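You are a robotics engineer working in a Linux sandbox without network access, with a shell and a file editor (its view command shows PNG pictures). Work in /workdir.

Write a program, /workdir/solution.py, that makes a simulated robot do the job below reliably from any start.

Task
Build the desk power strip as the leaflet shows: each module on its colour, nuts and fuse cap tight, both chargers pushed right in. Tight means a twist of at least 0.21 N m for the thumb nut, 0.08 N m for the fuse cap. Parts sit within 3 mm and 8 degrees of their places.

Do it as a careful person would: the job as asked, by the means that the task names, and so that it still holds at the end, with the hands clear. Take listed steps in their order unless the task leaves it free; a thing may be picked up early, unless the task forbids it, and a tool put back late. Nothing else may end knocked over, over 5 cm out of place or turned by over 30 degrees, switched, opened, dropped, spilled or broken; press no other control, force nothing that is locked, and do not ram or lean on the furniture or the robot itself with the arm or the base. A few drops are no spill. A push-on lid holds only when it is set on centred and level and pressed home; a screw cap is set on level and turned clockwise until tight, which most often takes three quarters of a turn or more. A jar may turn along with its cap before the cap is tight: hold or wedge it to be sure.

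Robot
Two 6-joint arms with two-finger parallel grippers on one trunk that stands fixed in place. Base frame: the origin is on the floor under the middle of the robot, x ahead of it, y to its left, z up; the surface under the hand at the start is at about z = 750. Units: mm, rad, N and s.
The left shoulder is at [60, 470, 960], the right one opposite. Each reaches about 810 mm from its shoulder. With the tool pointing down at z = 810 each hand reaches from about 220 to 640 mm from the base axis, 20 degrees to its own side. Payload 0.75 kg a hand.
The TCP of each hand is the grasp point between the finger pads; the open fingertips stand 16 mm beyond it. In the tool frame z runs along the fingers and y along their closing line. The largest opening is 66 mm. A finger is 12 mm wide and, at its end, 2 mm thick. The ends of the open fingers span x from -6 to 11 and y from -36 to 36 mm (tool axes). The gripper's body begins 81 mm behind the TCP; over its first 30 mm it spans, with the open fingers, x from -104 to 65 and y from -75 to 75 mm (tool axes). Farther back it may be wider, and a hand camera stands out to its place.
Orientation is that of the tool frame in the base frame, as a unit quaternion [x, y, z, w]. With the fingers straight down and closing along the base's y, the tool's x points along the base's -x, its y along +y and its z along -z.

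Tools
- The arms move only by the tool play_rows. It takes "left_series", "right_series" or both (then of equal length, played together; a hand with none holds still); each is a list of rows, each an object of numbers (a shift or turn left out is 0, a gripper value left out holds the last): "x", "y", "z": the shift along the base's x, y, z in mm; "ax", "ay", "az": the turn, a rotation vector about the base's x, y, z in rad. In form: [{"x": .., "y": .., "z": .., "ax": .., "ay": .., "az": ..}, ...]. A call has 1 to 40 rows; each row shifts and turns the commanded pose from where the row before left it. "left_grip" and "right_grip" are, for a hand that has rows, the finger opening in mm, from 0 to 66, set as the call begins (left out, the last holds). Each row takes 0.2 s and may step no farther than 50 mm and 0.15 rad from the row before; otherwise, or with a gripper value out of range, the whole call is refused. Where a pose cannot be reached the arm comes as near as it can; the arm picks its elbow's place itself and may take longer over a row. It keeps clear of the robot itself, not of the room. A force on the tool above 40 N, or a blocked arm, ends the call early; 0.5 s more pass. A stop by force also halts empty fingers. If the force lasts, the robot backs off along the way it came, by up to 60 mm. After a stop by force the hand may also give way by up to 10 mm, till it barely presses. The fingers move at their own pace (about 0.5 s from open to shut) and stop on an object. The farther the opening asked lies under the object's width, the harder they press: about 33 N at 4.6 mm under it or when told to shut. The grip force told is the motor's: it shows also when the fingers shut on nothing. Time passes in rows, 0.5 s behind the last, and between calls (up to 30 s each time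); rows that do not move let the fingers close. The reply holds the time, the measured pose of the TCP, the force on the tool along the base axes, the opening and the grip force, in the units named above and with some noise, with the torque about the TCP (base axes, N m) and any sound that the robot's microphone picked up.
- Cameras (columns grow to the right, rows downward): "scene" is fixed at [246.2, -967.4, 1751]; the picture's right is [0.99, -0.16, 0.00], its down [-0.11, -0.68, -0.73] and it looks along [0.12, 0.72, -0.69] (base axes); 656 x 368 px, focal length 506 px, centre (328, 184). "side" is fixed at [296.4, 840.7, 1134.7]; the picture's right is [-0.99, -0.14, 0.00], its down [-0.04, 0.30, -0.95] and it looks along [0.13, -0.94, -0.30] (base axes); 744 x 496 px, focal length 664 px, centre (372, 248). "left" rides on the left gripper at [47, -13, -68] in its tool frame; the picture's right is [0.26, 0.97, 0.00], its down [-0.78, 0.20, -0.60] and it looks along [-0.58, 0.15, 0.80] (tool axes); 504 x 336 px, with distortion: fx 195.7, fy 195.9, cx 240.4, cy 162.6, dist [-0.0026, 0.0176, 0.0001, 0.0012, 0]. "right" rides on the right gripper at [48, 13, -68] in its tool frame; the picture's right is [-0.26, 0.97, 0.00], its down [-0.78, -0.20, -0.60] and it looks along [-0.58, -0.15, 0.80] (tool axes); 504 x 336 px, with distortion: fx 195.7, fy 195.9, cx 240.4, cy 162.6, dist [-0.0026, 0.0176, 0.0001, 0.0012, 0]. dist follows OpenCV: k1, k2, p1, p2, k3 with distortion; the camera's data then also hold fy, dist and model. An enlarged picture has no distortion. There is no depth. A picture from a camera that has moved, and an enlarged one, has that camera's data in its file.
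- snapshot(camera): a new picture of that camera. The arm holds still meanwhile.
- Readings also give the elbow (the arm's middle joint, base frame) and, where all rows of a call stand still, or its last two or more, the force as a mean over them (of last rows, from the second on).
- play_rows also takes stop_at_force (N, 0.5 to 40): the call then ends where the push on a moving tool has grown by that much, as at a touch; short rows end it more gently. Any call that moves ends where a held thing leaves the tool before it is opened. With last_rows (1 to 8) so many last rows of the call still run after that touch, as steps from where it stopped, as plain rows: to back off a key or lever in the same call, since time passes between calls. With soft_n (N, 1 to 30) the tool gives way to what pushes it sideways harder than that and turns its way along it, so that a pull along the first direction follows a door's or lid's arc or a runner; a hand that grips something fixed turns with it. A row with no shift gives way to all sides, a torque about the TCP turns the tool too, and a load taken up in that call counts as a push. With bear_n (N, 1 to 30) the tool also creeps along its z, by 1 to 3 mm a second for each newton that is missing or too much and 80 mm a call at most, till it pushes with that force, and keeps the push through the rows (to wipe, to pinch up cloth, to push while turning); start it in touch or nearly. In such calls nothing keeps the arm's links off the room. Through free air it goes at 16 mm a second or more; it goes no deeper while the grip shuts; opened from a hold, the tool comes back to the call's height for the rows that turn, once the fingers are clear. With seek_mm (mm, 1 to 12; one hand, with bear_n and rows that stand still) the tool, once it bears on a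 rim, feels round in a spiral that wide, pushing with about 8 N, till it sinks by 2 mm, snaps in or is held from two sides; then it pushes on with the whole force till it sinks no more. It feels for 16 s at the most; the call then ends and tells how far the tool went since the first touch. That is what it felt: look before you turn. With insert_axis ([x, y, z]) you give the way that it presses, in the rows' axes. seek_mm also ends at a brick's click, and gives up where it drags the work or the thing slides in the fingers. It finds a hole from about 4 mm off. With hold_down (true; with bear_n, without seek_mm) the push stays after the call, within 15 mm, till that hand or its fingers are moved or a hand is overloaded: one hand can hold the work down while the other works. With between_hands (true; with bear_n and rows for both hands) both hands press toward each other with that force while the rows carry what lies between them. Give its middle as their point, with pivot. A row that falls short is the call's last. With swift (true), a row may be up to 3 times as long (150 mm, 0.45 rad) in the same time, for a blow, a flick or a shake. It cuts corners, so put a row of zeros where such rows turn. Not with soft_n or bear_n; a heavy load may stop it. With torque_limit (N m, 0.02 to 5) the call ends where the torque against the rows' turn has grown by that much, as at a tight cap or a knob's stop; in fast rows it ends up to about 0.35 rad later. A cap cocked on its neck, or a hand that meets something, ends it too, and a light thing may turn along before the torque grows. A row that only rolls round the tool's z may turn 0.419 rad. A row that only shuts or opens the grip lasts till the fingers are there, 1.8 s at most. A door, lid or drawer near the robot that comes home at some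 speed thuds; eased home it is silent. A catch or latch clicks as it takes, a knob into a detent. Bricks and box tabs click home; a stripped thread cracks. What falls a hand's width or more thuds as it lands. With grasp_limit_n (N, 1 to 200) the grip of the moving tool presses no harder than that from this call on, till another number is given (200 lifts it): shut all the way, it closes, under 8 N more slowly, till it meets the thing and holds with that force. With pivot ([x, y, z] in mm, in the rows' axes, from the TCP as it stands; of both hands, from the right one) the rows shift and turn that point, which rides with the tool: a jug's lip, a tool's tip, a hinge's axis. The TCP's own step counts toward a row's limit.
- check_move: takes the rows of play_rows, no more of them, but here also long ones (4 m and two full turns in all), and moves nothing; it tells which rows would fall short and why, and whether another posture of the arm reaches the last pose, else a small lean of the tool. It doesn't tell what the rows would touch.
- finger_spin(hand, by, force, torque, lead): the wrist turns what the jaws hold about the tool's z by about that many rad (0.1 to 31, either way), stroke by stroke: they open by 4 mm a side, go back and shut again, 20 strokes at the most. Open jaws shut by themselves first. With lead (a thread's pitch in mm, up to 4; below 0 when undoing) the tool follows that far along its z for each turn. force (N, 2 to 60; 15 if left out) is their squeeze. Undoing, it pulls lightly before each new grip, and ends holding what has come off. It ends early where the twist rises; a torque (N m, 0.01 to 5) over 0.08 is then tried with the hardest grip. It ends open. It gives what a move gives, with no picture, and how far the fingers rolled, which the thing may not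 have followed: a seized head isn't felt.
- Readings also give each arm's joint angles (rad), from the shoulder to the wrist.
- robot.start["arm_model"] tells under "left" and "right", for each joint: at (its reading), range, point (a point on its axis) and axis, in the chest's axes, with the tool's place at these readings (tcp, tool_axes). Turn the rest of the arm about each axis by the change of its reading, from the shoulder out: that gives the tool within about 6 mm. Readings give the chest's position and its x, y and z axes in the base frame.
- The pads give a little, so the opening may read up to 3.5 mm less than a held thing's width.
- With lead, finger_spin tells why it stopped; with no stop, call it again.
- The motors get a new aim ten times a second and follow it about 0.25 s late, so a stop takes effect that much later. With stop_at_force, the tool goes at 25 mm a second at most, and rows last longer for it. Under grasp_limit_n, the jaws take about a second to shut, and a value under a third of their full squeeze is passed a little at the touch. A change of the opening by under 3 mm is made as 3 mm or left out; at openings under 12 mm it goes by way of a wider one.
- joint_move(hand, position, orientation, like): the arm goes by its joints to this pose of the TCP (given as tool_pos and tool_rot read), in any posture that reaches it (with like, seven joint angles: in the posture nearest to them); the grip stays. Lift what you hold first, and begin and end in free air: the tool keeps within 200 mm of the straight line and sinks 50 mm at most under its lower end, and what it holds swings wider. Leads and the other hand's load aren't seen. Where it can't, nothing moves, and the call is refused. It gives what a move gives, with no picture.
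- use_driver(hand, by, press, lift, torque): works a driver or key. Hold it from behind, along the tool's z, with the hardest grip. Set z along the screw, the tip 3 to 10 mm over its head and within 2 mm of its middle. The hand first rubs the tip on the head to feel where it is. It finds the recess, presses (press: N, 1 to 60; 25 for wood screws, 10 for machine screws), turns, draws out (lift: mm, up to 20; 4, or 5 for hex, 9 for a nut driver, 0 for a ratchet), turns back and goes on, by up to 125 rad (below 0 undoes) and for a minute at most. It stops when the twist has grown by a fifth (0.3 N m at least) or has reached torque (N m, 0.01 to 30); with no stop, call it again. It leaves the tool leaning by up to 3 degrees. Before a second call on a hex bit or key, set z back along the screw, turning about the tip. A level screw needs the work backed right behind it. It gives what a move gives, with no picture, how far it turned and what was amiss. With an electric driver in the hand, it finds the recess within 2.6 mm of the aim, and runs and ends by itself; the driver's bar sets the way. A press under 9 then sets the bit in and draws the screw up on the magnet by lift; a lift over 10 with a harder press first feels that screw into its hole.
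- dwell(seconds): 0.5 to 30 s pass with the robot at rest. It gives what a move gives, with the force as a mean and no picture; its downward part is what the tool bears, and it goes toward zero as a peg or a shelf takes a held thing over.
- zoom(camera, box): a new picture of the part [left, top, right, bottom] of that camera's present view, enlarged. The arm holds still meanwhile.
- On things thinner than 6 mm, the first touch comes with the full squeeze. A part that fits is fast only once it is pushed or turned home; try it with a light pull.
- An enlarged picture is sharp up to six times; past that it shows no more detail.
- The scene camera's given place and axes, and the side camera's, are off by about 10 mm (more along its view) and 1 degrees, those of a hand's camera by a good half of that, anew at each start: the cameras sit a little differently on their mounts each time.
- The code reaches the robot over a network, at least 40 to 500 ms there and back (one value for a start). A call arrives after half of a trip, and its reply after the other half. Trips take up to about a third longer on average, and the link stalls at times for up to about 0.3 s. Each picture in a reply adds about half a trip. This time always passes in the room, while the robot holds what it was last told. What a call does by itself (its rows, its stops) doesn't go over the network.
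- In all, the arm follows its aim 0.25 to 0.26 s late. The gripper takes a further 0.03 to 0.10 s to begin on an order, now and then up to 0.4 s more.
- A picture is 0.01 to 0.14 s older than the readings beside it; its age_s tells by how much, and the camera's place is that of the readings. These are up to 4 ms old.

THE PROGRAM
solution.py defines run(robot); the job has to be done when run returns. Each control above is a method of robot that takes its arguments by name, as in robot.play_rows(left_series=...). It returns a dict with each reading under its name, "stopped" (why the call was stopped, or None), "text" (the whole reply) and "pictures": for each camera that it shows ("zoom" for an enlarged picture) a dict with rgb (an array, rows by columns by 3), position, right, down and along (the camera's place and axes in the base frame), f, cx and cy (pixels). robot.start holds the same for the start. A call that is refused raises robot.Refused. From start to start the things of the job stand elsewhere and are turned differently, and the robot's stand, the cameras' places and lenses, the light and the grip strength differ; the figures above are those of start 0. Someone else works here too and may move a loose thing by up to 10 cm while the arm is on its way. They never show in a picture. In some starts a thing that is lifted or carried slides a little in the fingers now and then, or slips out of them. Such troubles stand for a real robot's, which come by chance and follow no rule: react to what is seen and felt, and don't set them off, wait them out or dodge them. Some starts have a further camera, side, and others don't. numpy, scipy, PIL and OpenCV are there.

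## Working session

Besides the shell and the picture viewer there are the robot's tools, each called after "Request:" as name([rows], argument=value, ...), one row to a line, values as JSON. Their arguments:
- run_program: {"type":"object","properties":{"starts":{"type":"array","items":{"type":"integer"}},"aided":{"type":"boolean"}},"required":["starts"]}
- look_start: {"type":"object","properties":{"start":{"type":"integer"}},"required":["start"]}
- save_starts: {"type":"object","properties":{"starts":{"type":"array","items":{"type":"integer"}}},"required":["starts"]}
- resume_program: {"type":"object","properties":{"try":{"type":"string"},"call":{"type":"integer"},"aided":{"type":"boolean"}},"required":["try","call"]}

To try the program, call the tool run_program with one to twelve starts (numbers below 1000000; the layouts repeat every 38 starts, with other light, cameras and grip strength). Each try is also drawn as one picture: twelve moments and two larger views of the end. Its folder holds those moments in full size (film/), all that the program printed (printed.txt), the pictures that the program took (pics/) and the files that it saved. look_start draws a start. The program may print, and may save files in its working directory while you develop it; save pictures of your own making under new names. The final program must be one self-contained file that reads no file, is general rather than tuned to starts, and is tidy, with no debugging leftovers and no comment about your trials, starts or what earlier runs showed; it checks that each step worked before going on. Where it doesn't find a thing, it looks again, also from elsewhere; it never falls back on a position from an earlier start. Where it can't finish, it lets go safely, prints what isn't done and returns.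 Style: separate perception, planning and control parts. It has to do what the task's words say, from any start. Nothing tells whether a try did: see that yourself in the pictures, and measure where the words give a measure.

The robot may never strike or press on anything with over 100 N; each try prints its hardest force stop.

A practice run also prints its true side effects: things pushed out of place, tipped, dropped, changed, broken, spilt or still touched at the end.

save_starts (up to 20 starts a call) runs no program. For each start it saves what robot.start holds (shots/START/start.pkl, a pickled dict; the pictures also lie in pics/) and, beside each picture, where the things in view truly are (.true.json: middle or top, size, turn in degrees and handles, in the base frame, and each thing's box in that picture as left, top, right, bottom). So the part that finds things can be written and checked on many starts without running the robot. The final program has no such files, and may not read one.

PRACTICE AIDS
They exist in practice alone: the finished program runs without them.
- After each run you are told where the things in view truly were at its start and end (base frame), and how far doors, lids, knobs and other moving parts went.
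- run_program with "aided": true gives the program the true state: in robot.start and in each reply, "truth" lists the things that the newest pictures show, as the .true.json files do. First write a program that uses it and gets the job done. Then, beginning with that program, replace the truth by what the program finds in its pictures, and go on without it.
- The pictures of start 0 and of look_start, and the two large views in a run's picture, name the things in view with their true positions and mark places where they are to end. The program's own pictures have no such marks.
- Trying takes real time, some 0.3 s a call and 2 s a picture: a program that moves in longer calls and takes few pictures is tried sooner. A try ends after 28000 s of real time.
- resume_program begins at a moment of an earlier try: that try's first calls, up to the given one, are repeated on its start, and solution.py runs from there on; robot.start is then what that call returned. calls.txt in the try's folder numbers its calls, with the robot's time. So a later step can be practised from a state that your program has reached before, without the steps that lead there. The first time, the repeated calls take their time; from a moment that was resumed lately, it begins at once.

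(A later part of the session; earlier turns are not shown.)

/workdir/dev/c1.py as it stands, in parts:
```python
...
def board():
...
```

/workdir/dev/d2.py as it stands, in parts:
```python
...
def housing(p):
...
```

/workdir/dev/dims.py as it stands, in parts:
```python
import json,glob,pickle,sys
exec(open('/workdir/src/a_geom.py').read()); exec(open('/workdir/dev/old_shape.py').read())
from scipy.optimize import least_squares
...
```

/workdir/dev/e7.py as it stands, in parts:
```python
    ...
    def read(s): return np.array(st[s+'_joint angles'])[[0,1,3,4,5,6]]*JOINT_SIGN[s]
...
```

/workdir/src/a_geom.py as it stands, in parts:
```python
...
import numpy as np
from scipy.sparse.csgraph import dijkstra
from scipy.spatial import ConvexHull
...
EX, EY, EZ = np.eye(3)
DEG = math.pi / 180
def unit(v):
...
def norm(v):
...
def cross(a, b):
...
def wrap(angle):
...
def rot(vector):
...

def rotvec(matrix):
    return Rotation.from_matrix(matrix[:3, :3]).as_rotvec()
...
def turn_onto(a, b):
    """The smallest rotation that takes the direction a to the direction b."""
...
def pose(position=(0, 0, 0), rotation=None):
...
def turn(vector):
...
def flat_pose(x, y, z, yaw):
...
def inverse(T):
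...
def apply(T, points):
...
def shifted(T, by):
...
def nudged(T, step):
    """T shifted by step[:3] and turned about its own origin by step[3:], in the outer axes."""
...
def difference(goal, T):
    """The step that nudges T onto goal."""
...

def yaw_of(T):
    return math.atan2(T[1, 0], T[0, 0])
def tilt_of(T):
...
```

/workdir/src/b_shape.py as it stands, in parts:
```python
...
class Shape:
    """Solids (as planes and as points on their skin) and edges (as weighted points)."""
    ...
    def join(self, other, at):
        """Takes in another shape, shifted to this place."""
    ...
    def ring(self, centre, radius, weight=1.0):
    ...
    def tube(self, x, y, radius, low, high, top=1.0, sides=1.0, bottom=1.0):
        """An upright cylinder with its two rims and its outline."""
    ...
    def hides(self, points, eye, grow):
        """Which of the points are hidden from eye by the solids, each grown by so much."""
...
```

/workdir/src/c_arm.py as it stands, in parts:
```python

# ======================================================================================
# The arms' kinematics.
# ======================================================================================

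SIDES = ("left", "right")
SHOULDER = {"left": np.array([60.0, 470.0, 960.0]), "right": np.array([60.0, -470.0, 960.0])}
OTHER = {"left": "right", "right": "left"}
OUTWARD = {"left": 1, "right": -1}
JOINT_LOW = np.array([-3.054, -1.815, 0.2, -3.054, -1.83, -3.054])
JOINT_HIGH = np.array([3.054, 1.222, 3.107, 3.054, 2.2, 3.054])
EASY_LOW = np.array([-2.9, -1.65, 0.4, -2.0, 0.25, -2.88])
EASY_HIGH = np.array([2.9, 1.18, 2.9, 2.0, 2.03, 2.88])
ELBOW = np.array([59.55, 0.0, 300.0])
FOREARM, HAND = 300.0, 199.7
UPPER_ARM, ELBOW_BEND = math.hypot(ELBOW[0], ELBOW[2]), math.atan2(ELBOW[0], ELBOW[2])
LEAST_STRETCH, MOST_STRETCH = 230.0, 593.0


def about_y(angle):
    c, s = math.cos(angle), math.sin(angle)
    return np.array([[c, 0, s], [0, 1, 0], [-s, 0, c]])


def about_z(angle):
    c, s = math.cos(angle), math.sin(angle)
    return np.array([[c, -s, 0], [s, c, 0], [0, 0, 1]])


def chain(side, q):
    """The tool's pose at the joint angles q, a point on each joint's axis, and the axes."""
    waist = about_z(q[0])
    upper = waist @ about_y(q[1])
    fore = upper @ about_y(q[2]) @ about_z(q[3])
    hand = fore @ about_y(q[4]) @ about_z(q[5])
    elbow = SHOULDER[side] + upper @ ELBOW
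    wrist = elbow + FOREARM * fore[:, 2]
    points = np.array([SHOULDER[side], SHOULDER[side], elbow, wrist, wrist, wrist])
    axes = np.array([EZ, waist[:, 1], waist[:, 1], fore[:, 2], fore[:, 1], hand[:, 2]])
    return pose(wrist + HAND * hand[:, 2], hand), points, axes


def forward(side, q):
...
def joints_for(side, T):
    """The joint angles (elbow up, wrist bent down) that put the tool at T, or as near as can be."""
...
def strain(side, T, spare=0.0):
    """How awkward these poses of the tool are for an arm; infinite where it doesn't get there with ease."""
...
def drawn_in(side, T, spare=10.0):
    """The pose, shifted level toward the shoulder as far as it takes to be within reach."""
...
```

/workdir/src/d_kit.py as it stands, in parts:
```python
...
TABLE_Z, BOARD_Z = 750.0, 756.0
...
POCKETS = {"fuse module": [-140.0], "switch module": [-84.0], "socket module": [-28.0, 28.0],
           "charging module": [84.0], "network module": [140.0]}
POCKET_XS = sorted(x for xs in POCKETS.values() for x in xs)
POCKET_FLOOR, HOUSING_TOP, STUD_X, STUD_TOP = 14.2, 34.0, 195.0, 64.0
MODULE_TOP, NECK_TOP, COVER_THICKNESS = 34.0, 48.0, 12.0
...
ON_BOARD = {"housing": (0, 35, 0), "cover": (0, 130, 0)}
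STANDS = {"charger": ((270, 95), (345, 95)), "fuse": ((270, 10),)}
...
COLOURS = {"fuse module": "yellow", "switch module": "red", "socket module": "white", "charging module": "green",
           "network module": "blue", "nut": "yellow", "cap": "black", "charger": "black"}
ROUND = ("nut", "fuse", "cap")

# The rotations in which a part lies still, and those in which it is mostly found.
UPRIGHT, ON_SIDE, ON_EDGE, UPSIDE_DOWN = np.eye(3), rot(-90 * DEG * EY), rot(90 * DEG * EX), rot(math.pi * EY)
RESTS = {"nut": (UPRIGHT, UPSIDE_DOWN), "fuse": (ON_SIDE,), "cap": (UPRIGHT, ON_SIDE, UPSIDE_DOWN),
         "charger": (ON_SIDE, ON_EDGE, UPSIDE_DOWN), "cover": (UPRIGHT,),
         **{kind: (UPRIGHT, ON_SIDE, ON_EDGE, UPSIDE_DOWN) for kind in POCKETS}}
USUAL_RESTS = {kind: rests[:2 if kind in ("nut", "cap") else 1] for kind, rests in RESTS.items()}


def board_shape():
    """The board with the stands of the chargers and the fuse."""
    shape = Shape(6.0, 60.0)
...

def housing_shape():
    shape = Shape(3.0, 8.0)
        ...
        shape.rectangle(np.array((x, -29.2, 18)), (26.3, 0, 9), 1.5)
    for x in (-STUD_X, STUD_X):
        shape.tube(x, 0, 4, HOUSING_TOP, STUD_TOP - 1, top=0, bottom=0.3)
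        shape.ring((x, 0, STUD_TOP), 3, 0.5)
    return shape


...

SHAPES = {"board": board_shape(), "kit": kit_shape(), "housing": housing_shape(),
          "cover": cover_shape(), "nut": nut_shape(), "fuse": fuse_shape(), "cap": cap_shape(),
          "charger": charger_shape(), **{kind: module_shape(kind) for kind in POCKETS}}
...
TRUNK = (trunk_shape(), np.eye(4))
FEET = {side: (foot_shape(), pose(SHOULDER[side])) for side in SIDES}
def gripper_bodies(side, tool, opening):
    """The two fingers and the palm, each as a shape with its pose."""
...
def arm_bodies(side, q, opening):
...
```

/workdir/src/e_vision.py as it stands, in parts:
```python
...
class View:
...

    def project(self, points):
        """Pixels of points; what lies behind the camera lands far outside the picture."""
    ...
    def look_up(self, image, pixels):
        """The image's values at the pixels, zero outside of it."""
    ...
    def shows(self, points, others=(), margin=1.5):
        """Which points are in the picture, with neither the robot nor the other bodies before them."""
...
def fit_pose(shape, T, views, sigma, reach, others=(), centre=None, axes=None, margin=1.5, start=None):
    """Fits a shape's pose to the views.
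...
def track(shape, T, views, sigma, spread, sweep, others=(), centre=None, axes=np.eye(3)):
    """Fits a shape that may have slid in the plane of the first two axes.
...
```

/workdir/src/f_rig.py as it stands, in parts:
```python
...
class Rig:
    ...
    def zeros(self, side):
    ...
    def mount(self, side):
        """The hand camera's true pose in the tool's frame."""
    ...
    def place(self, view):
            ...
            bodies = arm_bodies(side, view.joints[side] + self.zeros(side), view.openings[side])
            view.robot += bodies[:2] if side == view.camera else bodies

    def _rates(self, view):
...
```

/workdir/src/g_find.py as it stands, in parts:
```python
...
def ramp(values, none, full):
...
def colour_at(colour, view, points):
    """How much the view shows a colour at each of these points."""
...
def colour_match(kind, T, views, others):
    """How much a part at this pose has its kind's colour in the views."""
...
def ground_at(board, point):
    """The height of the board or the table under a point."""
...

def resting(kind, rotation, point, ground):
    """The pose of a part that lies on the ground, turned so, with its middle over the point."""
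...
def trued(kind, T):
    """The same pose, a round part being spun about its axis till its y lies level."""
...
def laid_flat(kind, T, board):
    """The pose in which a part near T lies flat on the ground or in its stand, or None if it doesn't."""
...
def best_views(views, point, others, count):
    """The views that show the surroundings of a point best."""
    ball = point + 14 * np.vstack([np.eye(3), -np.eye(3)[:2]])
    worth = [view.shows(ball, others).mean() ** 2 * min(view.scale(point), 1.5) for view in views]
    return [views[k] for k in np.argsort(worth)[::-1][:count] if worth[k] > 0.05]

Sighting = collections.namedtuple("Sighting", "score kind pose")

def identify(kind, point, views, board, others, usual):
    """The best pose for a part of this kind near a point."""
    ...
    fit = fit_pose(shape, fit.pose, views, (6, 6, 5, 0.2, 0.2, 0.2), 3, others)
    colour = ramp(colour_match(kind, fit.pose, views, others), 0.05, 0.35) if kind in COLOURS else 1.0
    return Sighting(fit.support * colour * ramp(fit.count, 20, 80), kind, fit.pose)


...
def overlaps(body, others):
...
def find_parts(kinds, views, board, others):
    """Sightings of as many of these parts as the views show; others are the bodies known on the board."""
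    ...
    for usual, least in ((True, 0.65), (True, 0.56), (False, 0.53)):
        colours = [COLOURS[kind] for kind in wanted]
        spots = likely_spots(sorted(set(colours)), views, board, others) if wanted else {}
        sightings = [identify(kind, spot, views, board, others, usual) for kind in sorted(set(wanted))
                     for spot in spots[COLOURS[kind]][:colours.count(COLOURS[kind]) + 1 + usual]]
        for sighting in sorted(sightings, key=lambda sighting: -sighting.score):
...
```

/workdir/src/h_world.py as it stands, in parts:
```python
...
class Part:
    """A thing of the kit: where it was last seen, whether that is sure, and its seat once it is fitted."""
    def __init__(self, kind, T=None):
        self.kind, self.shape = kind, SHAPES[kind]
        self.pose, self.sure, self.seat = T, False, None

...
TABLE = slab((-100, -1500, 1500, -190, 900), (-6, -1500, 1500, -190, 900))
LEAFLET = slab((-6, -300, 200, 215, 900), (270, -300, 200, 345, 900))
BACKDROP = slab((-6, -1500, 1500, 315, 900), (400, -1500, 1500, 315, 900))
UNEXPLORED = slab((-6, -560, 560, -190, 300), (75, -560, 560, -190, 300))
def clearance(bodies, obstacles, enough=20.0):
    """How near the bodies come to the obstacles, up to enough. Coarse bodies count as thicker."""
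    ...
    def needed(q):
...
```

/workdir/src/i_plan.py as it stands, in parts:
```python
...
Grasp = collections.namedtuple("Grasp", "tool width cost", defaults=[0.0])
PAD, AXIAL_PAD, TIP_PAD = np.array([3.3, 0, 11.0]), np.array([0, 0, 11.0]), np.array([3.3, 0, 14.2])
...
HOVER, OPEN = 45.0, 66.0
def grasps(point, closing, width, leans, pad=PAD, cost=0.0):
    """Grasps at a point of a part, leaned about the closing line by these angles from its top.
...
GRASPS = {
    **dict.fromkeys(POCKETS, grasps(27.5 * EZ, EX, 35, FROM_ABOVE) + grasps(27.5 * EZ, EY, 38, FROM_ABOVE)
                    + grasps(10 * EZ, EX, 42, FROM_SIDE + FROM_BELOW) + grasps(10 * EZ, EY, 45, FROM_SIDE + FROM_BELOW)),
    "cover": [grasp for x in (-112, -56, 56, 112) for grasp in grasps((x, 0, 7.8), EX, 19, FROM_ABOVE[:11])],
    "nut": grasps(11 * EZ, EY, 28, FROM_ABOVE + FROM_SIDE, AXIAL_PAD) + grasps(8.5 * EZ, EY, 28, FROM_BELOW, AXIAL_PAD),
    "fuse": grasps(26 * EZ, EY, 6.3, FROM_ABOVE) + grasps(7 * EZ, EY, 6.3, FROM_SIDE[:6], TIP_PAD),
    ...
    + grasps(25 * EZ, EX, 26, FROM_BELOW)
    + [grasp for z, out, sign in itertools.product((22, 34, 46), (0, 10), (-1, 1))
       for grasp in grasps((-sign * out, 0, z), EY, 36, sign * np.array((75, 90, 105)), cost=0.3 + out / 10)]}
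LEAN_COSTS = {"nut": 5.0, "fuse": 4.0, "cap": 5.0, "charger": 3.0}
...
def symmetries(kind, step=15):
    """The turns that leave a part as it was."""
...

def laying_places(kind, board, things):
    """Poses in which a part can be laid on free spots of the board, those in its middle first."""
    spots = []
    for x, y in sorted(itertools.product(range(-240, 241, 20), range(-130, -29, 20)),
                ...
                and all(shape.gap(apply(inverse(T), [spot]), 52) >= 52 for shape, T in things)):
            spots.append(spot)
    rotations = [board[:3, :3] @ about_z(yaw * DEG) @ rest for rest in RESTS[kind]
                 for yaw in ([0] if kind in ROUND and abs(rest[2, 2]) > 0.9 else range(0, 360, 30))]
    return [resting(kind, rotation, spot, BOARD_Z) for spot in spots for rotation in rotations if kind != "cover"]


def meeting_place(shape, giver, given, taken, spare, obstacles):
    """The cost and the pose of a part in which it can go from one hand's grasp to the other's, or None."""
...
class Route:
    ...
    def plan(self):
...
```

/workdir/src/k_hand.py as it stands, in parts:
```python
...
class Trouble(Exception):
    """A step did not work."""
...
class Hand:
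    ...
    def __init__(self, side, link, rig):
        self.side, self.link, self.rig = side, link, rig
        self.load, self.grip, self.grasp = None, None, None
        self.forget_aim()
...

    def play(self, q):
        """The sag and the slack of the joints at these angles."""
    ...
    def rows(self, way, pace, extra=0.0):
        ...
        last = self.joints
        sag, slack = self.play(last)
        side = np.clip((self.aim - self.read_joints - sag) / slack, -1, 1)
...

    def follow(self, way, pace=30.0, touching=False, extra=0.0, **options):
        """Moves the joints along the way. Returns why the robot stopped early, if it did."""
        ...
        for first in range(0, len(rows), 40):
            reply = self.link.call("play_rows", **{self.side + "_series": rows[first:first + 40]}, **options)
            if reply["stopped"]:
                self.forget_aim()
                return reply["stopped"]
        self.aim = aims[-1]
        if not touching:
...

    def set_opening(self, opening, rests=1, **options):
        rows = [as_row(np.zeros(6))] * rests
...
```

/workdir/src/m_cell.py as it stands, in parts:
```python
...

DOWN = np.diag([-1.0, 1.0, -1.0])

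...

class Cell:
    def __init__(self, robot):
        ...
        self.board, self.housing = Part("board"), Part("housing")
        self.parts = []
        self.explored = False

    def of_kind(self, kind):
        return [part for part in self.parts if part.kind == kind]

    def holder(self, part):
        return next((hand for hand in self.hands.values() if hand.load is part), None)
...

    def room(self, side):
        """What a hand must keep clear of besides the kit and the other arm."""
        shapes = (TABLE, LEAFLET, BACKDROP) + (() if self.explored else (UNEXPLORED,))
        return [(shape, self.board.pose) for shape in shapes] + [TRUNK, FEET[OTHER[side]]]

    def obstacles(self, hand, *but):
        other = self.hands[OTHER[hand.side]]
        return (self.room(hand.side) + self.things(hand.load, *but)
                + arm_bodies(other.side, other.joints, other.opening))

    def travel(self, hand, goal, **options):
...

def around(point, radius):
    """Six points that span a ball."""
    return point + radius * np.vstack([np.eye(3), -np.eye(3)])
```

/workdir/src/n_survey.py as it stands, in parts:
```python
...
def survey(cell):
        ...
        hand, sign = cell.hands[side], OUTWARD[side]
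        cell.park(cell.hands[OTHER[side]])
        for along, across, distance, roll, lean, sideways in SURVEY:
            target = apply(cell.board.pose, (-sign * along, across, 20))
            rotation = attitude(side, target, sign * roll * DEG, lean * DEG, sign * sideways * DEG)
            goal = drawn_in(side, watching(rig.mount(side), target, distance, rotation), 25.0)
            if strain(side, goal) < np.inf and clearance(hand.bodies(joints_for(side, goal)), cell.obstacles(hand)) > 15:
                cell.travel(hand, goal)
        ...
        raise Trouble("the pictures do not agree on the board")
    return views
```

View /workdir/dev/m.png

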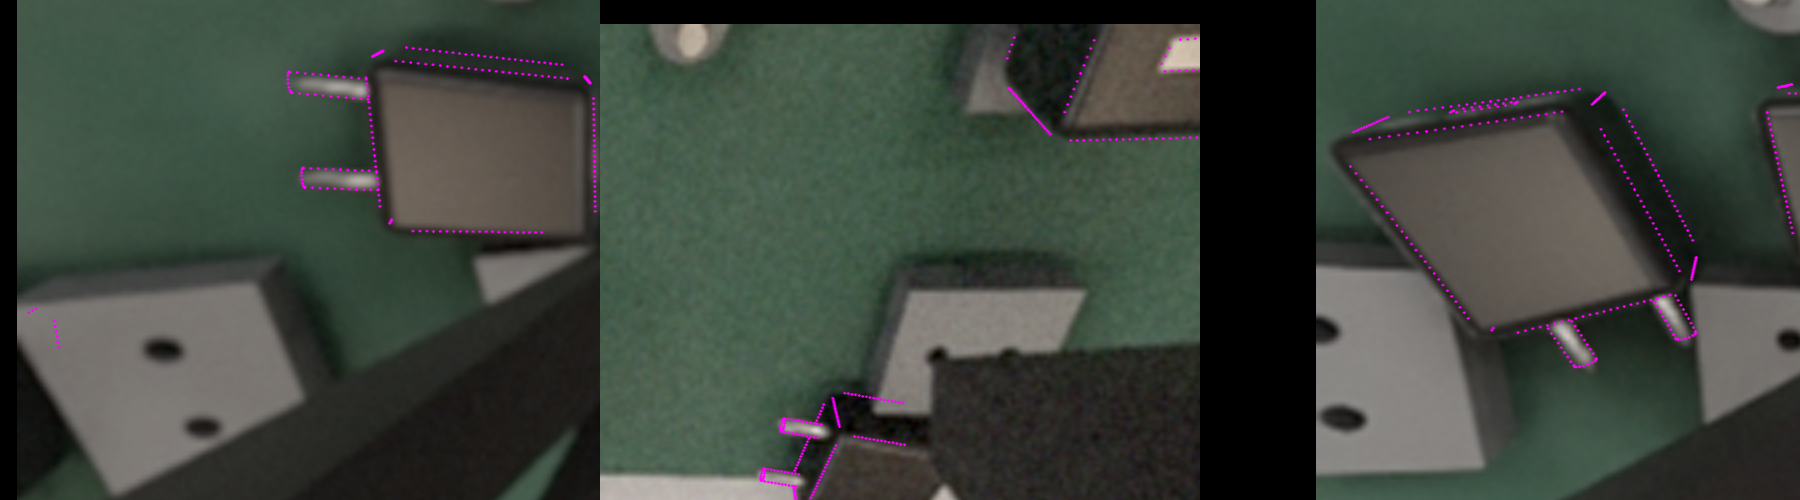

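```bash
cd /workdir; python3 - <<'E'
import re
def sub(f,a,b,n=1):
    s=open(f).read(); assert a in s,(f,a); open(f,'w').write(s.replace(a,b,n))
sub('src/i_plan.py',"grasps((-sign * out, 0, z), EY","grasps((sign * out, 0, z), EY")
sub('src/i_plan.py',"(22, 34, 46), (0, 10), (-1, 1))","(22, 34, 46), (0, 9.5), (-1, 1))")
sub('src/i_plan.py',"""    rotations = [board[:3, :3] @ about_z(yaw * DEG) @ rest for rest in RESTS[kind]
                 for yaw in ([0] if kind in ROUND and abs(rest[2, 2]) > 0.9 else range(0, 360, 30))]
    return [resting(kind, rotation, spot, BOARD_Z) for spot in spots for rotation in rotations if kind != "cover"]
""","""    rests = [rest for rest in RESTS[kind] if kind != "cover" and (kind not in POCKETS or rest is not UPSIDE_DOWN)]
    rotations = [board[:3, :3] @ about_z(yaw * DEG) @ rest for rest in rests
                 for yaw in ([0] if kind in ROUND and abs(rest[2, 2]) > 0.9 else range(0, 360, 30))]
    return [resting(kind, rotation, spot, BOARD_Z) for spot in spots for rotation in rotations]
""")
# kit: stud shape and fittings
sub('src/d_kit.py',"""    for x in (-STUD_X, STUD_X):
        shape.tube(x, 0, 4, HOUSING_TOP, STUD_TOP - 1, top=0, bottom=0.3)
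        shape.ring((x, 0, STUD_TOP), 3, 0.5)
    return shape
""","""    for x in (-STUD_X, STUD_X):
        shape.join(stud_shape(), x * EX)
    return shape
""")
sub('src/d_kit.py',"def housing_shape():","""def stud_shape():
    shape = Shape(1.5)
    shape.tube(0, 0, 4, HOUSING_TOP, STUD_TOP - 1, top=0, sides=0.5, bottom=0.15)
    shape.ring((0, 0, STUD_TOP), 3, 0.5)
    return shape


def housing_shape():""")
sub('src/d_kit.py','"housing": housing_shape(),\n','"housing": housing_shape(), "stud": stud_shape(),\n')
sub('src/d_kit.py','ROUND = ("nut", "fuse", "cap")\n','''ROUND = ("nut", "fuse", "cap")

# How a part goes in: what it goes on or into, and the heights in the housing at which it
# begins to enter, at which the hand lets go of it, and at which it ends.
Fitting = collections.namedtuple("Fitting", "mate entry left rest")
FITTINGS = {**dict.fromkeys(POCKETS, Fitting(None, HOUSING_TOP, POCKET_FLOOR, POCKET_FLOOR)),
            "cover": Fitting("stud", STUD_TOP, 47.0, HOUSING_TOP),
            "nut": Fitting("stud", STUD_TOP, 54.7, HOUSING_TOP + COVER_THICKNESS),
            "fuse": Fitting("fuse module", POCKET_FLOOR + NECK_TOP, 48.0, 48.0),
            "cap": Fitting("fuse module", POCKET_FLOOR + NECK_TOP, 53.3, 49.0),
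            "charger": Fitting("socket module", POCKET_FLOOR + MODULE_TOP, 34.2, 34.2)}
''')
E
cat > /tmp/patch.txt <<'E'
E
export OMP_NUM_THREADS=1; python3 dev/t19.py 2 36 20; grep -n "thumb nut\|fuse cap" -A0 runs/025_start12/printed.txt | head; sed -n 1,12p runs/025_start12/calls.txt | cut -c1-150; grep -n "seek\|bear_n" dev/x2.py | cut -c1-220; cat dev/x2.py | head -60 | cut -c1-260
```

```text
2 0/1s cha:R_L>R=
36 2/3s cov:L30=30 cha:R46=46
20 2/3s cov:L30=30
1 2.1 s play_rows
2 4.7 s play_rows
3 5.0 s snapshot
4 8.6 s play_rows
5 8.9 s snapshot
6 13.6 s play_rows
7 13.9 s snapshot
8 17.9 s play_rows
9 18.2 s snapshot
10 20.5 s play_rows
11 20.8 s snapshot
12 26.3 s play_rows
def put_module(cell,hand,part,x,push):
    seat=cell.housing.pose@pose((x,0,POCKET_FLOOR))
    G,w,goal=best_grasp(cell,hand,part,[seat,seat@turn(EZ*math.pi)],leaned((0,0,28),[(EX,35),(-EX,35),(EY,38),(-EY,38)]))
    log('==',part.kind,hand.side,'w',w,'lean',tilt_of(G)/DEG)
    pick(cell,hand,part,G,w)
    cell.travel(hand,shifted(goal,45*EZ)@inverse(hand.grip))
    inhand(cell,hand)
    v=cell.picture(hand.side,around(goal[:3,3]+20*EZ,70))
    f=fit_pose(cell.housing.shape,cell.housing.pose,[v],(1.5,1.5,1,.002,.002,.002),3,cell.things(cell.housing),centre=(x,0,30))
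    log('housing',difference(f.pose,cell.housing.pose)*(1,1,1,57,57,57),f.support,f.count); shot(v,[(cell.housing.shape,f.pose),part.body],'housing')
    goal=f.pose@inverse(cell.housing.pose)@goal
    for h in (28,21,14,7,0):
        hand.glide(shifted(goal,h*EZ)@inverse(hand.grip),6,touching=h<20); say(f'h{h}',hand); log('   part',difference(hand.pose@hand.grip,goal)*(1,1,1,57,57,57))
    for k in range(push):
        hand.link.call('play_rows',**{hand.side+'_series':[{'z':-2.0}]*2+[{'z':0}]*2}); say('push',hand); log('   part',difference(hand.pose@hand.grip,goal)*(1,1,1,57,57,57))
    if push: hand.link.call('play_rows',**{hand.side+'_series':[{'z':2.0*push}]*2}); say('back',hand)
    inhand(cell,hand); log('   part',difference(hand.pose@hand.grip,goal)*(1,1,1,57,57,57))
    let_go(cell,hand,w+8)
    refit(cell,hand,part,(2,2,2,.02,.02,.02),3); log('   final',difference(part.pose,goal)*(1,1,1,57,57,57))
def run(robot):
    spy,cell=resume(robot,'/workdir/runs/016_start12/survey.pkl'); seed(cell,12)
    L,R=cell.hands['left'],cell.hands['right']
    put_module(cell,L,cell.of_kind('fuse module')[0],-140,5)
    put_module(cell,L,cell.of_kind('switch module')[0],-84,0)
    save('s',(cell,spy.n))
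```

```bash
cd /workdir; python3 - <<'E'
def sub(f,a,b,n=1):
    s=open(f).read(); assert a in s,(f,a); open(f,'w').write(s.replace(a,b,n))
sub('src/a_geom.py',"from scipy.sparse","from scipy.optimize import linear_sum_assignment\nfrom scipy.sparse")
# views can be moved as a whole
sub('src/e_vision.py',"""    def project(self, points):""",'''    def move(self, by):
        """Moves the camera, with the fingers before it."""
        self.pose = by @ self.pose
        self.robot[:2] = [(shape, by @ T) for shape, T in self.robot[:2]]

    def project(self, points):''')
sub('src/f_rig.py',"""            view.robot += bodies[:2] if side == view.camera else bodies
""","""            view.robot = bodies[:2] + view.robot if side == view.camera else view.robot + bodies
""")
sub('src/g_find.py','''    """The views that show the surroundings of a point best."""
    ball = point + 14 * np.vstack([np.eye(3), -np.eye(3)[:2]])
''','''    """The hands' views that show the surroundings of a point best."""
    ball = point + 14 * np.vstack([np.eye(3), -np.eye(3)[:2]])
    views = [view for view in views if view.camera in SIDES]
''')
sub('src/g_find.py','''    colour = ramp(colour_match(kind, fit.pose, views, others), 0.05, 0.35) if kind in COLOURS else 1.0
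    return Sighting(fit.support * colour * ramp(fit.count, 20, 80), kind, fit.pose)
''','''    return Sighting(credit(kind, fit, views, others), kind, fit.pose)
''')
sub('src/g_find.py','''Sighting = collections''','''def credit(kind, fit, views, others):
    """How well the views bear out a part at a fitted pose, from 0 to 1."""
    colour = ramp(colour_match(kind, fit.pose, views, others), 0.05, 0.35) if kind in COLOURS else 1.0
    return fit.support * colour * ramp(fit.count, 15, 60)


Sighting = collections''')
sub('src/g_find.py','''        colours = [COLOURS[kind] for kind in wanted]
''','''        tints = {**COLOURS, "fuse": "white"}
        colours = [tints[kind] for kind in wanted]
''')
sub('src/g_find.py',"spots[COLOURS[kind]][:colours.count(COLOURS[kind]) + 1 + usual]]","spots[tints[kind]][:colours.count(tints[kind]) + 1 + usual]]")
open('src/g_find.py','a').write('''

def pocket_places(views, housing):
    """For each kind of module, where along the housing the pockets of its colour lie."""
    kinds = [kind for kind, xs in POCKETS.items() for _ in xs]
    patch = np.array([(x, y, POCKET_FLOOR + 0.3) for x in (-7, 0, 7) for y in (-7, 0, 7)])
    match = 0.1 * np.eye(len(kinds))
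    for k, x in enumerate(POCKET_XS):
        points = apply(housing, patch + x * EX)
        shown = [(view, points[view.shows(points, [(SHAPES["housing"], housing)])]) for view in views]
        for n, kind in enumerate(kinds):
            match[n, k] += np.concatenate([[0]] + [colour_at(COLOURS[kind], *pair) for pair in shown]).mean()
    places = collections.defaultdict(list)
    for n, k in zip(*linear_sum_assignment(match, maximize=True)):
        places[kinds[n]].append(POCKET_XS[k])
    return dict(places)


def hollowness(view, T, others):
    """How much darker than its rim the middle of the cap's lower end looks, or None if that is out of sight."""
    angles = np.arange(24) * math.pi / 12
    ring = np.c_[np.cos(angles), np.sin(angles), 0 * angles]
    levels = []
    for points in (np.vstack([2 * ring, 5 * ring]), 10 * ring):
        points = apply(T, points - 0.3 * EZ)
        shown = view.shows(points, others)
        if shown.mean() < 0.6 or unit(view.eye - T[:3, 3]) @ T[:3, 2] > -0.3:
            return None
        levels.append(np.median(view.look_up(view.smooth, view.project(points[shown])).mean(1)) + 4)
    return 1 - levels[0] / levels[1]


def cap_right_way(T, views, others):
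    """The cap's pose with its lower end where the views show the hollow, or None if they can't tell."""
    middle = pose(SHAPES["cap"].centre)
    both = [T, T @ middle @ turn(EY * math.pi) @ inverse(middle)]
    seen = [[value for view in views if (value := hollowness(view, end, others)) is not None] for end in both]
    depths = [np.mean(values) if values else 0.25 for values in seen]
    return both[int(np.argmax(depths))] if abs(depths[0] - depths[1]) > 0.08 else None
''')
# the hand
sub('src/k_hand.py',"self.load, self.grip, self.grasp = None, None, None","self.load, self.grip, self.width = None, None, None")
sub('src/k_hand.py','''            reply = self.link.call("play_rows", **{self.side + "_series": rows[first:first + 40]}, **options)
            if reply["stopped"]:
                self.forget_aim()
                return reply["stopped"]
''','''            stopped = self.play_rows(rows[first:first + 40], **options)["stopped"]
            if stopped:
                return stopped
''')
sub('src/k_hand.py','''    def follow(self, way,''','''    def play_rows(self, rows, **options):
        """One call of the robot. Raises Trouble where the load has gone."""
        reply = self.link.call("play_rows", **{self.side + "_series": rows}, **options)
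        if reply["stopped"]:
            self.forget_aim()
        if self.load and ("left the tool" in (reply["stopped"] or "") or not self.pinches(self.width)):
            self.forget_aim()
            part = self.give_up_load()
            part.sure = False
            raise Trouble(f"the {part.kind} has left the {self.side} hand")
        return reply

    def follow(self, way,''')
s=open('src/k_hand.py').read(); s=s[:s.index("    def set_opening")]
s+='''    def rise(self, by=HOVER):
        self.glide(drawn_in(self.side, shifted(self.pose, by * EZ), 2.0))

    def stand(self, rows, **options):
        return self.play_rows([as_row(np.zeros(6))] * rows, **options)

    def set_opening(self, opening, rows=2):
        self.stand(rows, **{self.side + "_grip": float(np.clip(opening, 0, OPEN))})

    def pinches(self, width):
        return width - 4.5 < self.opening < width + 2.0

    def shut_on(self, width):
        """Shuts the jaws and tells whether they hold something of that width."""
        self.set_opening(0, 3)
        if self.opening > width + 2.0 or self.reading("grip_force") < 10:
            self.stand(3)
        return self.pinches(width)

    def take_load(self, part, width):
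        self.load, self.grip, self.width = part, inverse(self.pose) @ part.pose, width

    def give_up_load(self):
        part, self.load = self.load, None
        part.pose = self.pose @ self.grip
        return part
'''
open('src/k_hand.py','w').write(s)
sub('src/k_hand.py',"def play(self, q):","def looseness(self, q):")
s=open('src/k_hand.py').read(); open('src/k_hand.py','w').write(s.replace("self.play(","self.looseness("))
# the cell
s=open('src/m_cell.py').read()
a,b=s.index("DOWN = np.diag"),s.index("class Cell:")
moved=s[a:b]; s=s[:a]+s[b:]
s=s[:s.index("\n\ndef around")]
open('src/m_cell.py','w').write(s)
sub('src/m_cell.py','''        self.parts = []
''','''        self.parts, self.pockets = [], {}
''')
sub('src/m_cell.py','''    def of_kind(self, kind):
        return [part for part in self.parts if part.kind == kind]

''','''    def other(self, hand):
        return self.hands[OTHER[hand.side]]

    def nearer_hand(self, point):
        return min(self.hands.values(), key=lambda hand: norm(SHOULDER[hand.side] - point))

    def fitted(self):
        return [part for part in self.parts if part.seat is not None]

    def free_seats(self, kind):
        """The places along the housing that still lack a part of this kind."""
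        mate = FITTINGS[kind].mate
        xs = [0.0] if kind == "cover" else [-STUD_X, STUD_X] if kind == "nut" else self.pockets[mate or kind]
        return [x for x in xs if not any(part.kind == kind and abs(part.seat[0] - x) < 10 for part in self.fitted())]

    def strip(self, *but):
        """The housing with what is fitted to it, as one shape."""
        shape = Shape()
        shape.join(self.housing.shape, np.zeros(3))
        for part in self.fitted():
            if part not in but:
                shape.join(part.shape, part.seat)
        return shape

    def move_housing(self, T):
        self.housing.pose = flat_pose(T[0, 3], T[1, 3], BOARD_Z, yaw_of(T))
        for part in self.fitted():
            part.pose = self.housing.pose @ pose(part.seat)

''')
sub('src/m_cell.py','''    def room(self, side):
        """What a hand must keep clear of besides the kit and the other arm."""
        shapes = (TABLE, LEAFLET, BACKDROP) + (() if self.explored else (UNEXPLORED,))
        return [(shape, self.board.pose) for shape in shapes] + [TRUNK, FEET[OTHER[side]]]

    def obstacles(self, hand, *but):
        other = self.hands[OTHER[hand.side]]
        return (self.room(hand.side) + self.things(hand.load, *but)
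                + arm_bodies(other.side, other.joints, other.opening))
''','''    def room(self):
        """What the hands must keep clear of besides the kit and the arms."""
        shapes = (TABLE, LEAFLET, BACKDROP) + (() if self.explored else (UNEXPLORED,))
        return [(shape, self.board.pose) for shape in shapes] + [TRUNK]

    def obstacles(self, hand, *but):
        other = self.other(hand)
        return (self.room() + self.things(hand.load, *but) + [FEET[other.side]]
                + arm_bodies(other.side, other.joints, other.opening))
''')
sub('src/a_geom.py','''def yaw_of(T):''','''def around(point, radius):
    """Six points that span a ball."""
    return point + radius * np.vstack([np.eye(3), -np.eye(3)])


def direction(heading, elevation):
    return about_z(heading) @ about_y(-elevation) @ EX


def yaw_of(T):''')
s=open('src/c_arm.py').read(); a,b=s.index("def about_y"),s.index("def chain"); abouts=s[a:b]; open('src/c_arm.py','w').write(s[:a]+s[b:])
sub('src/a_geom.py',"def rotvec(matrix):",abouts+"def rotvec(matrix):")
open('src/j_stance.py','w').write('''

# ======================================================================================
# Planning: where a hand stands to look, to turn a screw part, and to hold the strip down.
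# ======================================================================================

DOWN = np.diag([-1.0, 1.0, -1.0])
SIGHT_MARK = np.array([12.0, 0.0, 22.0])
FINGERTIP = np.array([3.3, 0.0, 16.0])


def leaned(roll, lean, sideways):
    """The tool's rotation: down, rolled, then leaned ahead and to the side by so many degrees."""
    return rot((sideways * DEG, -lean * DEG, 0)) @ about_z(roll * DEG) @ DOWN


ATTITUDES = np.array([pose(rotation=leaned(roll, lean, sideways)) for roll in range(-150, 181, 30)
                      for lean in (-30, -15, 0, 15, 30, 45, 60) for sideways in (-50, -33, -16, 0, 16, 33, 50)])


def ahead_of(side, point):
    """The frame at a point whose x leads level away from the shoulder."""
    return flat_pose(*point, math.atan2(*(point - SHOULDER[side])[1::-1]))


def watching(mount, distance):
    """The shift of the tool off a target that its camera is to see just beyond the fingertips."""
    eye = mount[:3, 3]
    return pose(-eye - distance * unit(SIGHT_MARK - eye))


def vantage(side, mount, point, wishes, distances, obstacles, screens):
    """A pose from which the hand's camera sees a point past the screens, nearly from a wished direction."""
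    tools = np.concatenate([ahead_of(side, point) @ ATTITUDES @ watching(mount, far) for far in distances])
    eyes = (tools @ mount)[:, :3, 3]
    astray = np.arccos(np.clip(unit(eyes - point) @ np.transpose(wishes), -1, 1)).min(1)
    costs = 4 * astray ** 2 + np.linalg.norm(eyes - point, axis=1) / 300 + 0.3 * strain(side, tools, 15)
    ball, best = around(point, 7.0), (np.inf, None)
    for k in np.argsort(costs)[:min(250, np.isfinite(costs).sum())]:
        if costs[k] >= best[0]:
            break
        hidden = np.zeros(len(ball), bool)
        for shape, T in screens:
            hidden |= shape.hides(apply(inverse(T), ball), apply(inverse(T), eyes[k]), 0.0)
        cost = costs[k] + 4 * hidden.mean()
        if cost < best[0] and clearance(arm_bodies(side, joints_for(side, tools[k]), OPEN), obstacles, 25.0) > 20:
            best = cost, tools[k]
    return best[1]


# A hand's grasp on a screw part, and the spins of that grasp at which a stroke begins and ends.
Stroke = collections.namedtuple("Stroke", "side grasp first last")
STROKE_SPARE = 10.0


def best_stroke(part, obstacles):
    """The longest clockwise stroke with the least lean that a hand can make on a part, or None."""
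    step, best = 5 * DEG, (0.0, None)
    spins = np.array([turn(-EZ * k * step) for k in range(72)])
    for side, grasp in itertools.product(SIDES, GRASPS[part.kind][:9]):
        tools = part.pose @ spins @ grasp.tool
        fine = np.isfinite(strain(side, tools, 3) + strain(side, pose(20 * EZ) @ tools))
        weight = 1 / (1 + ((math.pi - tilt_of(grasp.tool)) / 0.25) ** 2)
        if fine.sum() * weight > best[0]:
            for k in np.flatnonzero(fine):
                fine[k] = clearance(gripper_bodies(side, tools[k], grasp.width + STROKE_SPARE), obstacles, 4.0) > 2
            for first in np.flatnonzero(fine & ~np.roll(fine, 1)):
                count = min(np.roll(fine, -first).argmin() - 2, 62)
                if count * weight > best[0]:
                    best = count * weight, Stroke(side, grasp, -(first + 0.5) * step, -(first + 0.5 + count) * step)
    return best[1]


def pressing_pose(side, points, obstacles):
    """The pose in which a shut hand best presses down on one of the points, or None."""
    tools = np.concatenate([ahead_of(side, point) @ ATTITUDES for point in points]) @ pose(-FINGERTIP)
    lean = np.arccos(np.clip(-tools[:, 2, 2], -1, 1))
    costs = np.where(lean < 40 * DEG, 6 * lean ** 2 + strain(side, tools, 8) + strain(side, pose(HOVER * EZ) @ tools), np.inf)
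    for k in np.argsort(costs)[:min(150, np.isfinite(costs).sum())]:
        if clearance(arm_bodies(side, joints_for(side, shifted(tools[k], 8 * EZ)), 0.0), obstacles, 6.0) > 4:
            return tools[k]
    return None
''')
sub('src/n_survey.py','''            rotation = attitude(side, target, sign * roll * DEG, lean * DEG, sign * sideways * DEG)
            goal = drawn_in(side, watching(rig.mount(side), target, distance, rotation), 25.0)
''','''            attitude = ahead_of(side, target) @ pose(rotation=leaned(sign * roll, lean, sign * sideways))
            goal = drawn_in(side, attitude @ watching(rig.mount(side), distance), 25.0)
''')
sub('src/n_survey.py',"cell.park(cell.hands[OTHER[side]])","cell.park(cell.other(hand))")
E
cat > src/o_look.py <<'E'


# ======================================================================================
# Looking: the hands carry their cameras about to keep what is known of the kit up to date.
# ======================================================================================

KIT = [kind for kind, xs in POCKETS.items() for _ in xs] + ["cover", "nut", "nut", "fuse", "cap", "charger", "charger"]
CLOSE, WIDE = (180, 230, 300, 380, 480), (280, 340, 420)
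ON_BOARD_SIGMA, STRIP_SIGMA = (3, 3, 0.8, 0.01, 0.01, 0.08), (2, 2, 1.5, 0.003, 0.003, 0.01)
SEEN, WELL_SEEN = 0.48, 0.62


def all_round(elevation):
    return [direction(heading * DEG, elevation * DEG) for heading in range(0, 360, 20)]


def post(cell, hand, point, wishes, distances, screens, keep_off=()):
    """Takes an empty hand to where its camera sees a point. Tells whether there is such a place."""
    obstacles = cell.obstacles(hand) + [(UNEXPLORED, cell.board.pose), *keep_off]
    goal = vantage(hand.side, cell.rig.mount(hand.side), point, wishes, distances, obstacles, screens)
    if goal is not None:
        if hand.opening < OPEN - 4:
            hand.set_opening(OPEN)
        cell.travel(hand, goal)
    return goal is not None


def glance(cell, point, wishes, radius=None, but=None):
    """A view of a point by the nearer hand: a wide one, or a close one of so much around it."""
    hand = cell.nearer_hand(point)
    cell.park(cell.other(hand))
    if not post(cell, hand, point, wishes, CLOSE if radius else WIDE, cell.things(but)):
        raise Trouble("there is no place to look from")
    return cell.picture(hand.side, around(point, radius) if radius else None)


def two_glances(cell, point, radius=None, but=None, wishes=None):
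    """Two views of a point from different sides."""
    first = glance(cell, point, wishes or all_round(58), radius, but)
    heading = math.atan2(*(first.eye - point)[1::-1])
    beside = [direction(heading + turned * DEG, 52 * DEG) for turned in (-150, -110, -75, 75, 110, 150)]
    return [first, glance(cell, point, beside, radius, but)]


def note(cell, part, sighting):
    """Takes a sighting as a part's pose; it is sure if the part is well seen lying flat."""
    flat = laid_flat(part.kind, sighting.pose, cell.board.pose)
    part.pose = trued(part.kind, sighting.pose) if flat is None else flat
    part.sure = flat is not None and sighting.score > WELL_SEEN and part.kind != "cap"


def find_among(cell, parts, views):
    """Finds as many of these parts in the views as they show, and returns the rest."""
    missing = list(parts)
    for sighting in find_parts([part.kind for part in parts], views, cell.board.pose, cell.things(cell.board, *parts)):
        part = next(part for part in missing if part.kind == sighting.kind)
        note(cell, part, sighting)
        missing.remove(part)
    return missing


def take_stock(cell, views):
    """Finds the pockets' colours and all the parts in the survey's views."""
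    cell.pockets = pocket_places([view for view in views if view.camera in SIDES], cell.housing.pose)
    cell.parts = [Part(kind) for kind in KIT]
    cover, fuse = (cell.parts[KIT.index(kind)] for kind in ("cover", "fuse"))
    cover.pose = cell.board.pose @ pose(ON_BOARD["cover"])
    cover.sure = find_long(cell, cover, best_views(views, cover.middle, [], 5), 20, 0.06)
    stand = apply(cell.board.pose, (*STANDS["fuse"][0], 16))
    in_stand = identify("fuse", stand, views, cell.board.pose, cell.things(cell.board), True)
    if in_stand.score > SEEN:
        note(cell, fuse, in_stand)
    find_among(cell, [part for part in cell.parts if part.pose is None], views)
    cell.explored = True


def find_long(cell, part, views, spread, sweep):
    """Finds the housing or the cover, lying flat within so far of where it was. Tells whether it did."""
    strip = part is cell.housing
    shape, others = (cell.strip(), cell.things(part, *cell.fitted())) if strip else (part.shape, cell.things(part))
    start = flat_pose(*part.pose[:2, 3], BOARD_Z, yaw_of(part.pose))
    fit = track(shape, start, views, (4, 4, 0.5, 0.002, 0.002, 0.02), spread, sweep, others)
    if fit.support > SEEN and strip:
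        cell.move_housing(fit.pose)
    elif fit.support > SEEN:
        part.pose = fit.pose
    return fit.support > SEEN


def relocate_long(cell, part):
    """Looks at the housing or the cover from both ends and finds it anew."""
    views = [glance(cell, apply(part.pose, (x, 0, 70)), all_round(70), but=part) for x in (-130, 130)]
    part.sure = any(find_long(cell, part, views, *scope) for scope in ((20, 0.06), (60, 0.2), (120, 0.6)))
    if not part.sure:
        raise Trouble(f"the {part.kind} is not to be found")


def inspect(cell, part):
    """Looks closely at the place where a part is thought to be, and makes sure of its pose if it is there."""
    others = cell.things(cell.board, part)
    point = np.r_[part.middle[:2], min(part.middle[2], top_at(part.middle, others, cell.board.pose) + 16)]
    views = two_glances(cell, point, 62, part)
    sighting = identify(part.kind, point, views, cell.board.pose, others, True)
    if sighting.score < 0.7:
        sighting = max(sighting, identify(part.kind, point, views, cell.board.pose, others, False),
                       key=lambda sighting: sighting.score)
    if sighting.score < 0.53 or overlaps((part.shape, sighting.pose), others):
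        return
    note(cell, part, sighting)
    if part.kind == "cap":
        ends = [unit(sign * part.pose[:3, 2] + 0.9 * EZ) for sign in (-1, 1) if sign * part.pose[2, 2] > -0.7]
        views = [glance(cell, part.middle, [end], 35, part) for end in ends]
        T = cap_right_way(part.pose, views, others)
        if T is None:
            raise Trouble("the cap's open end is not to be made out")
        part.pose = trued("cap", T)
    part.sure = True


def search(cell, part):
    """Looks for a part round its last place, then all over the board. Tells whether it turned up."""
    places = [apply(cell.board.pose, (x, 0, 70)) for x in (-330, -110, 110, 330)]
    rounds = [places] if part.pose is None else [[np.r_[part.middle[:2], BOARD_Z + 70]], places]
    views, cell.explored = [], False
    try:
        for points in rounds:
            for point in points:
                views += two_glances(cell, point, but=part)
            if not find_among(cell, [part], views):
                return True
        return False
    finally:
        cell.explored = True


def locate(cell, part):
    """Makes sure of a loose part's pose."""
    if not part.sure and part.kind == "cover":
        relocate_long(cell, part)
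    if not part.sure and part.pose is not None:
        inspect(cell, part)
    if not part.sure and search(cell, part) and not part.sure:
        inspect(cell, part)
    if not part.sure:
        raise Trouble(f"the {part.kind} is not to be found")


def field_of(part, tool):
    """What a picture has to take in of a part that a hand at this pose is to hold."""
    if part.kind == "cover":
        return around(apply(tool, PAD), 110)
    return around(part.middle, part.shape.radius + 22)


def sight_loose(cell, hand, part, grasp):
    """Follows a part that lies before the hand."""
    view = cell.picture(hand.side, field_of(part, part.pose @ grasp.tool))
    others = cell.things(part)
    flat = laid_flat(part.kind, part.pose, cell.board.pose) is not None
    spun = part.kind in ROUND and abs(part.pose[2, 2]) > 0.95
    sigma, sweep = (ON_BOARD_SIGMA if flat else (3, 3, 1.5, 0.04, 0.04, 0.08)), 0.0 if spun else 8 / part.shape.radius
    fit = track(part.shape, part.pose, [view], sigma, 14, sweep, others, apply(grasp.tool, PAD))
    if credit(part.kind, fit, [view], others) < SEEN:
        part.sure = False
        raise Trouble(f"the {part.kind} is not where it was")
    level = turn_onto(fit.pose[:3, 1], fit.pose[:3, :3] @ unit(cross(fit.pose[2, :3], cross(EY, fit.pose[2, :3]))))
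    part.pose = fit.pose if part.kind not in ROUND else fit.pose @ turn(EZ * (rotvec(level) @ fit.pose[:3, 2]))


def sight_load(cell, hand, views=None):
    """Follows the part that a hand holds: it may have slid and turned between the pads."""
    part = hand.load
    others = cell.things(part)
    views = views or [cell.picture(hand.side, field_of(part, hand.pose))]
    tool = cell.rig.tool(views[0], hand.side)
    fit = track(part.shape, tool @ hand.grip, views, (2, 2, 1, 0.03, 0.03, 0.06), 9, 0.25, others,
                apply(inverse(hand.grip), PAD), tool[:3, [2, 0, 1]])
    part.sure = fit.support > SEEN and fit.count > 20
    if not part.sure:
        raise Trouble(f"the {part.kind} is not in the fingers as it was")
    hand.grip = inverse(tool) @ fit.pose


def sight_strip(cell, view, x, mate=None, but=None, axes=np.eye(3)):
    """The housing's pose as a view shows it at this place along it, true to the mate there."""
    loose = cell.things(cell.housing, *[part for part in cell.fitted() if part is not but])
    fit = track(cell.strip(but), cell.housing.pose, [view], STRIP_SIGMA, 14, 0.04, loose, (x, 0, 45), axes)
    if fit.support < SEEN:
        cell.housing.sure = False
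        raise Trouble("the housing is not where it was")
    if mate is None:
        return fit.pose
    at = pose((x, 0, 0 if mate == "stud" else POCKET_FLOOR))
    screens = [(part.shape, fit.pose @ pose(part.seat)) for part in cell.fitted()
               if part is not but and norm(part.seat - at[:3, 3]) > 5]
    near = fit_pose(SHAPES[mate], fit.pose @ at, [view], (0.7, 0.7, 0.3, 0.002, 0.002, 0.005), 1.5,
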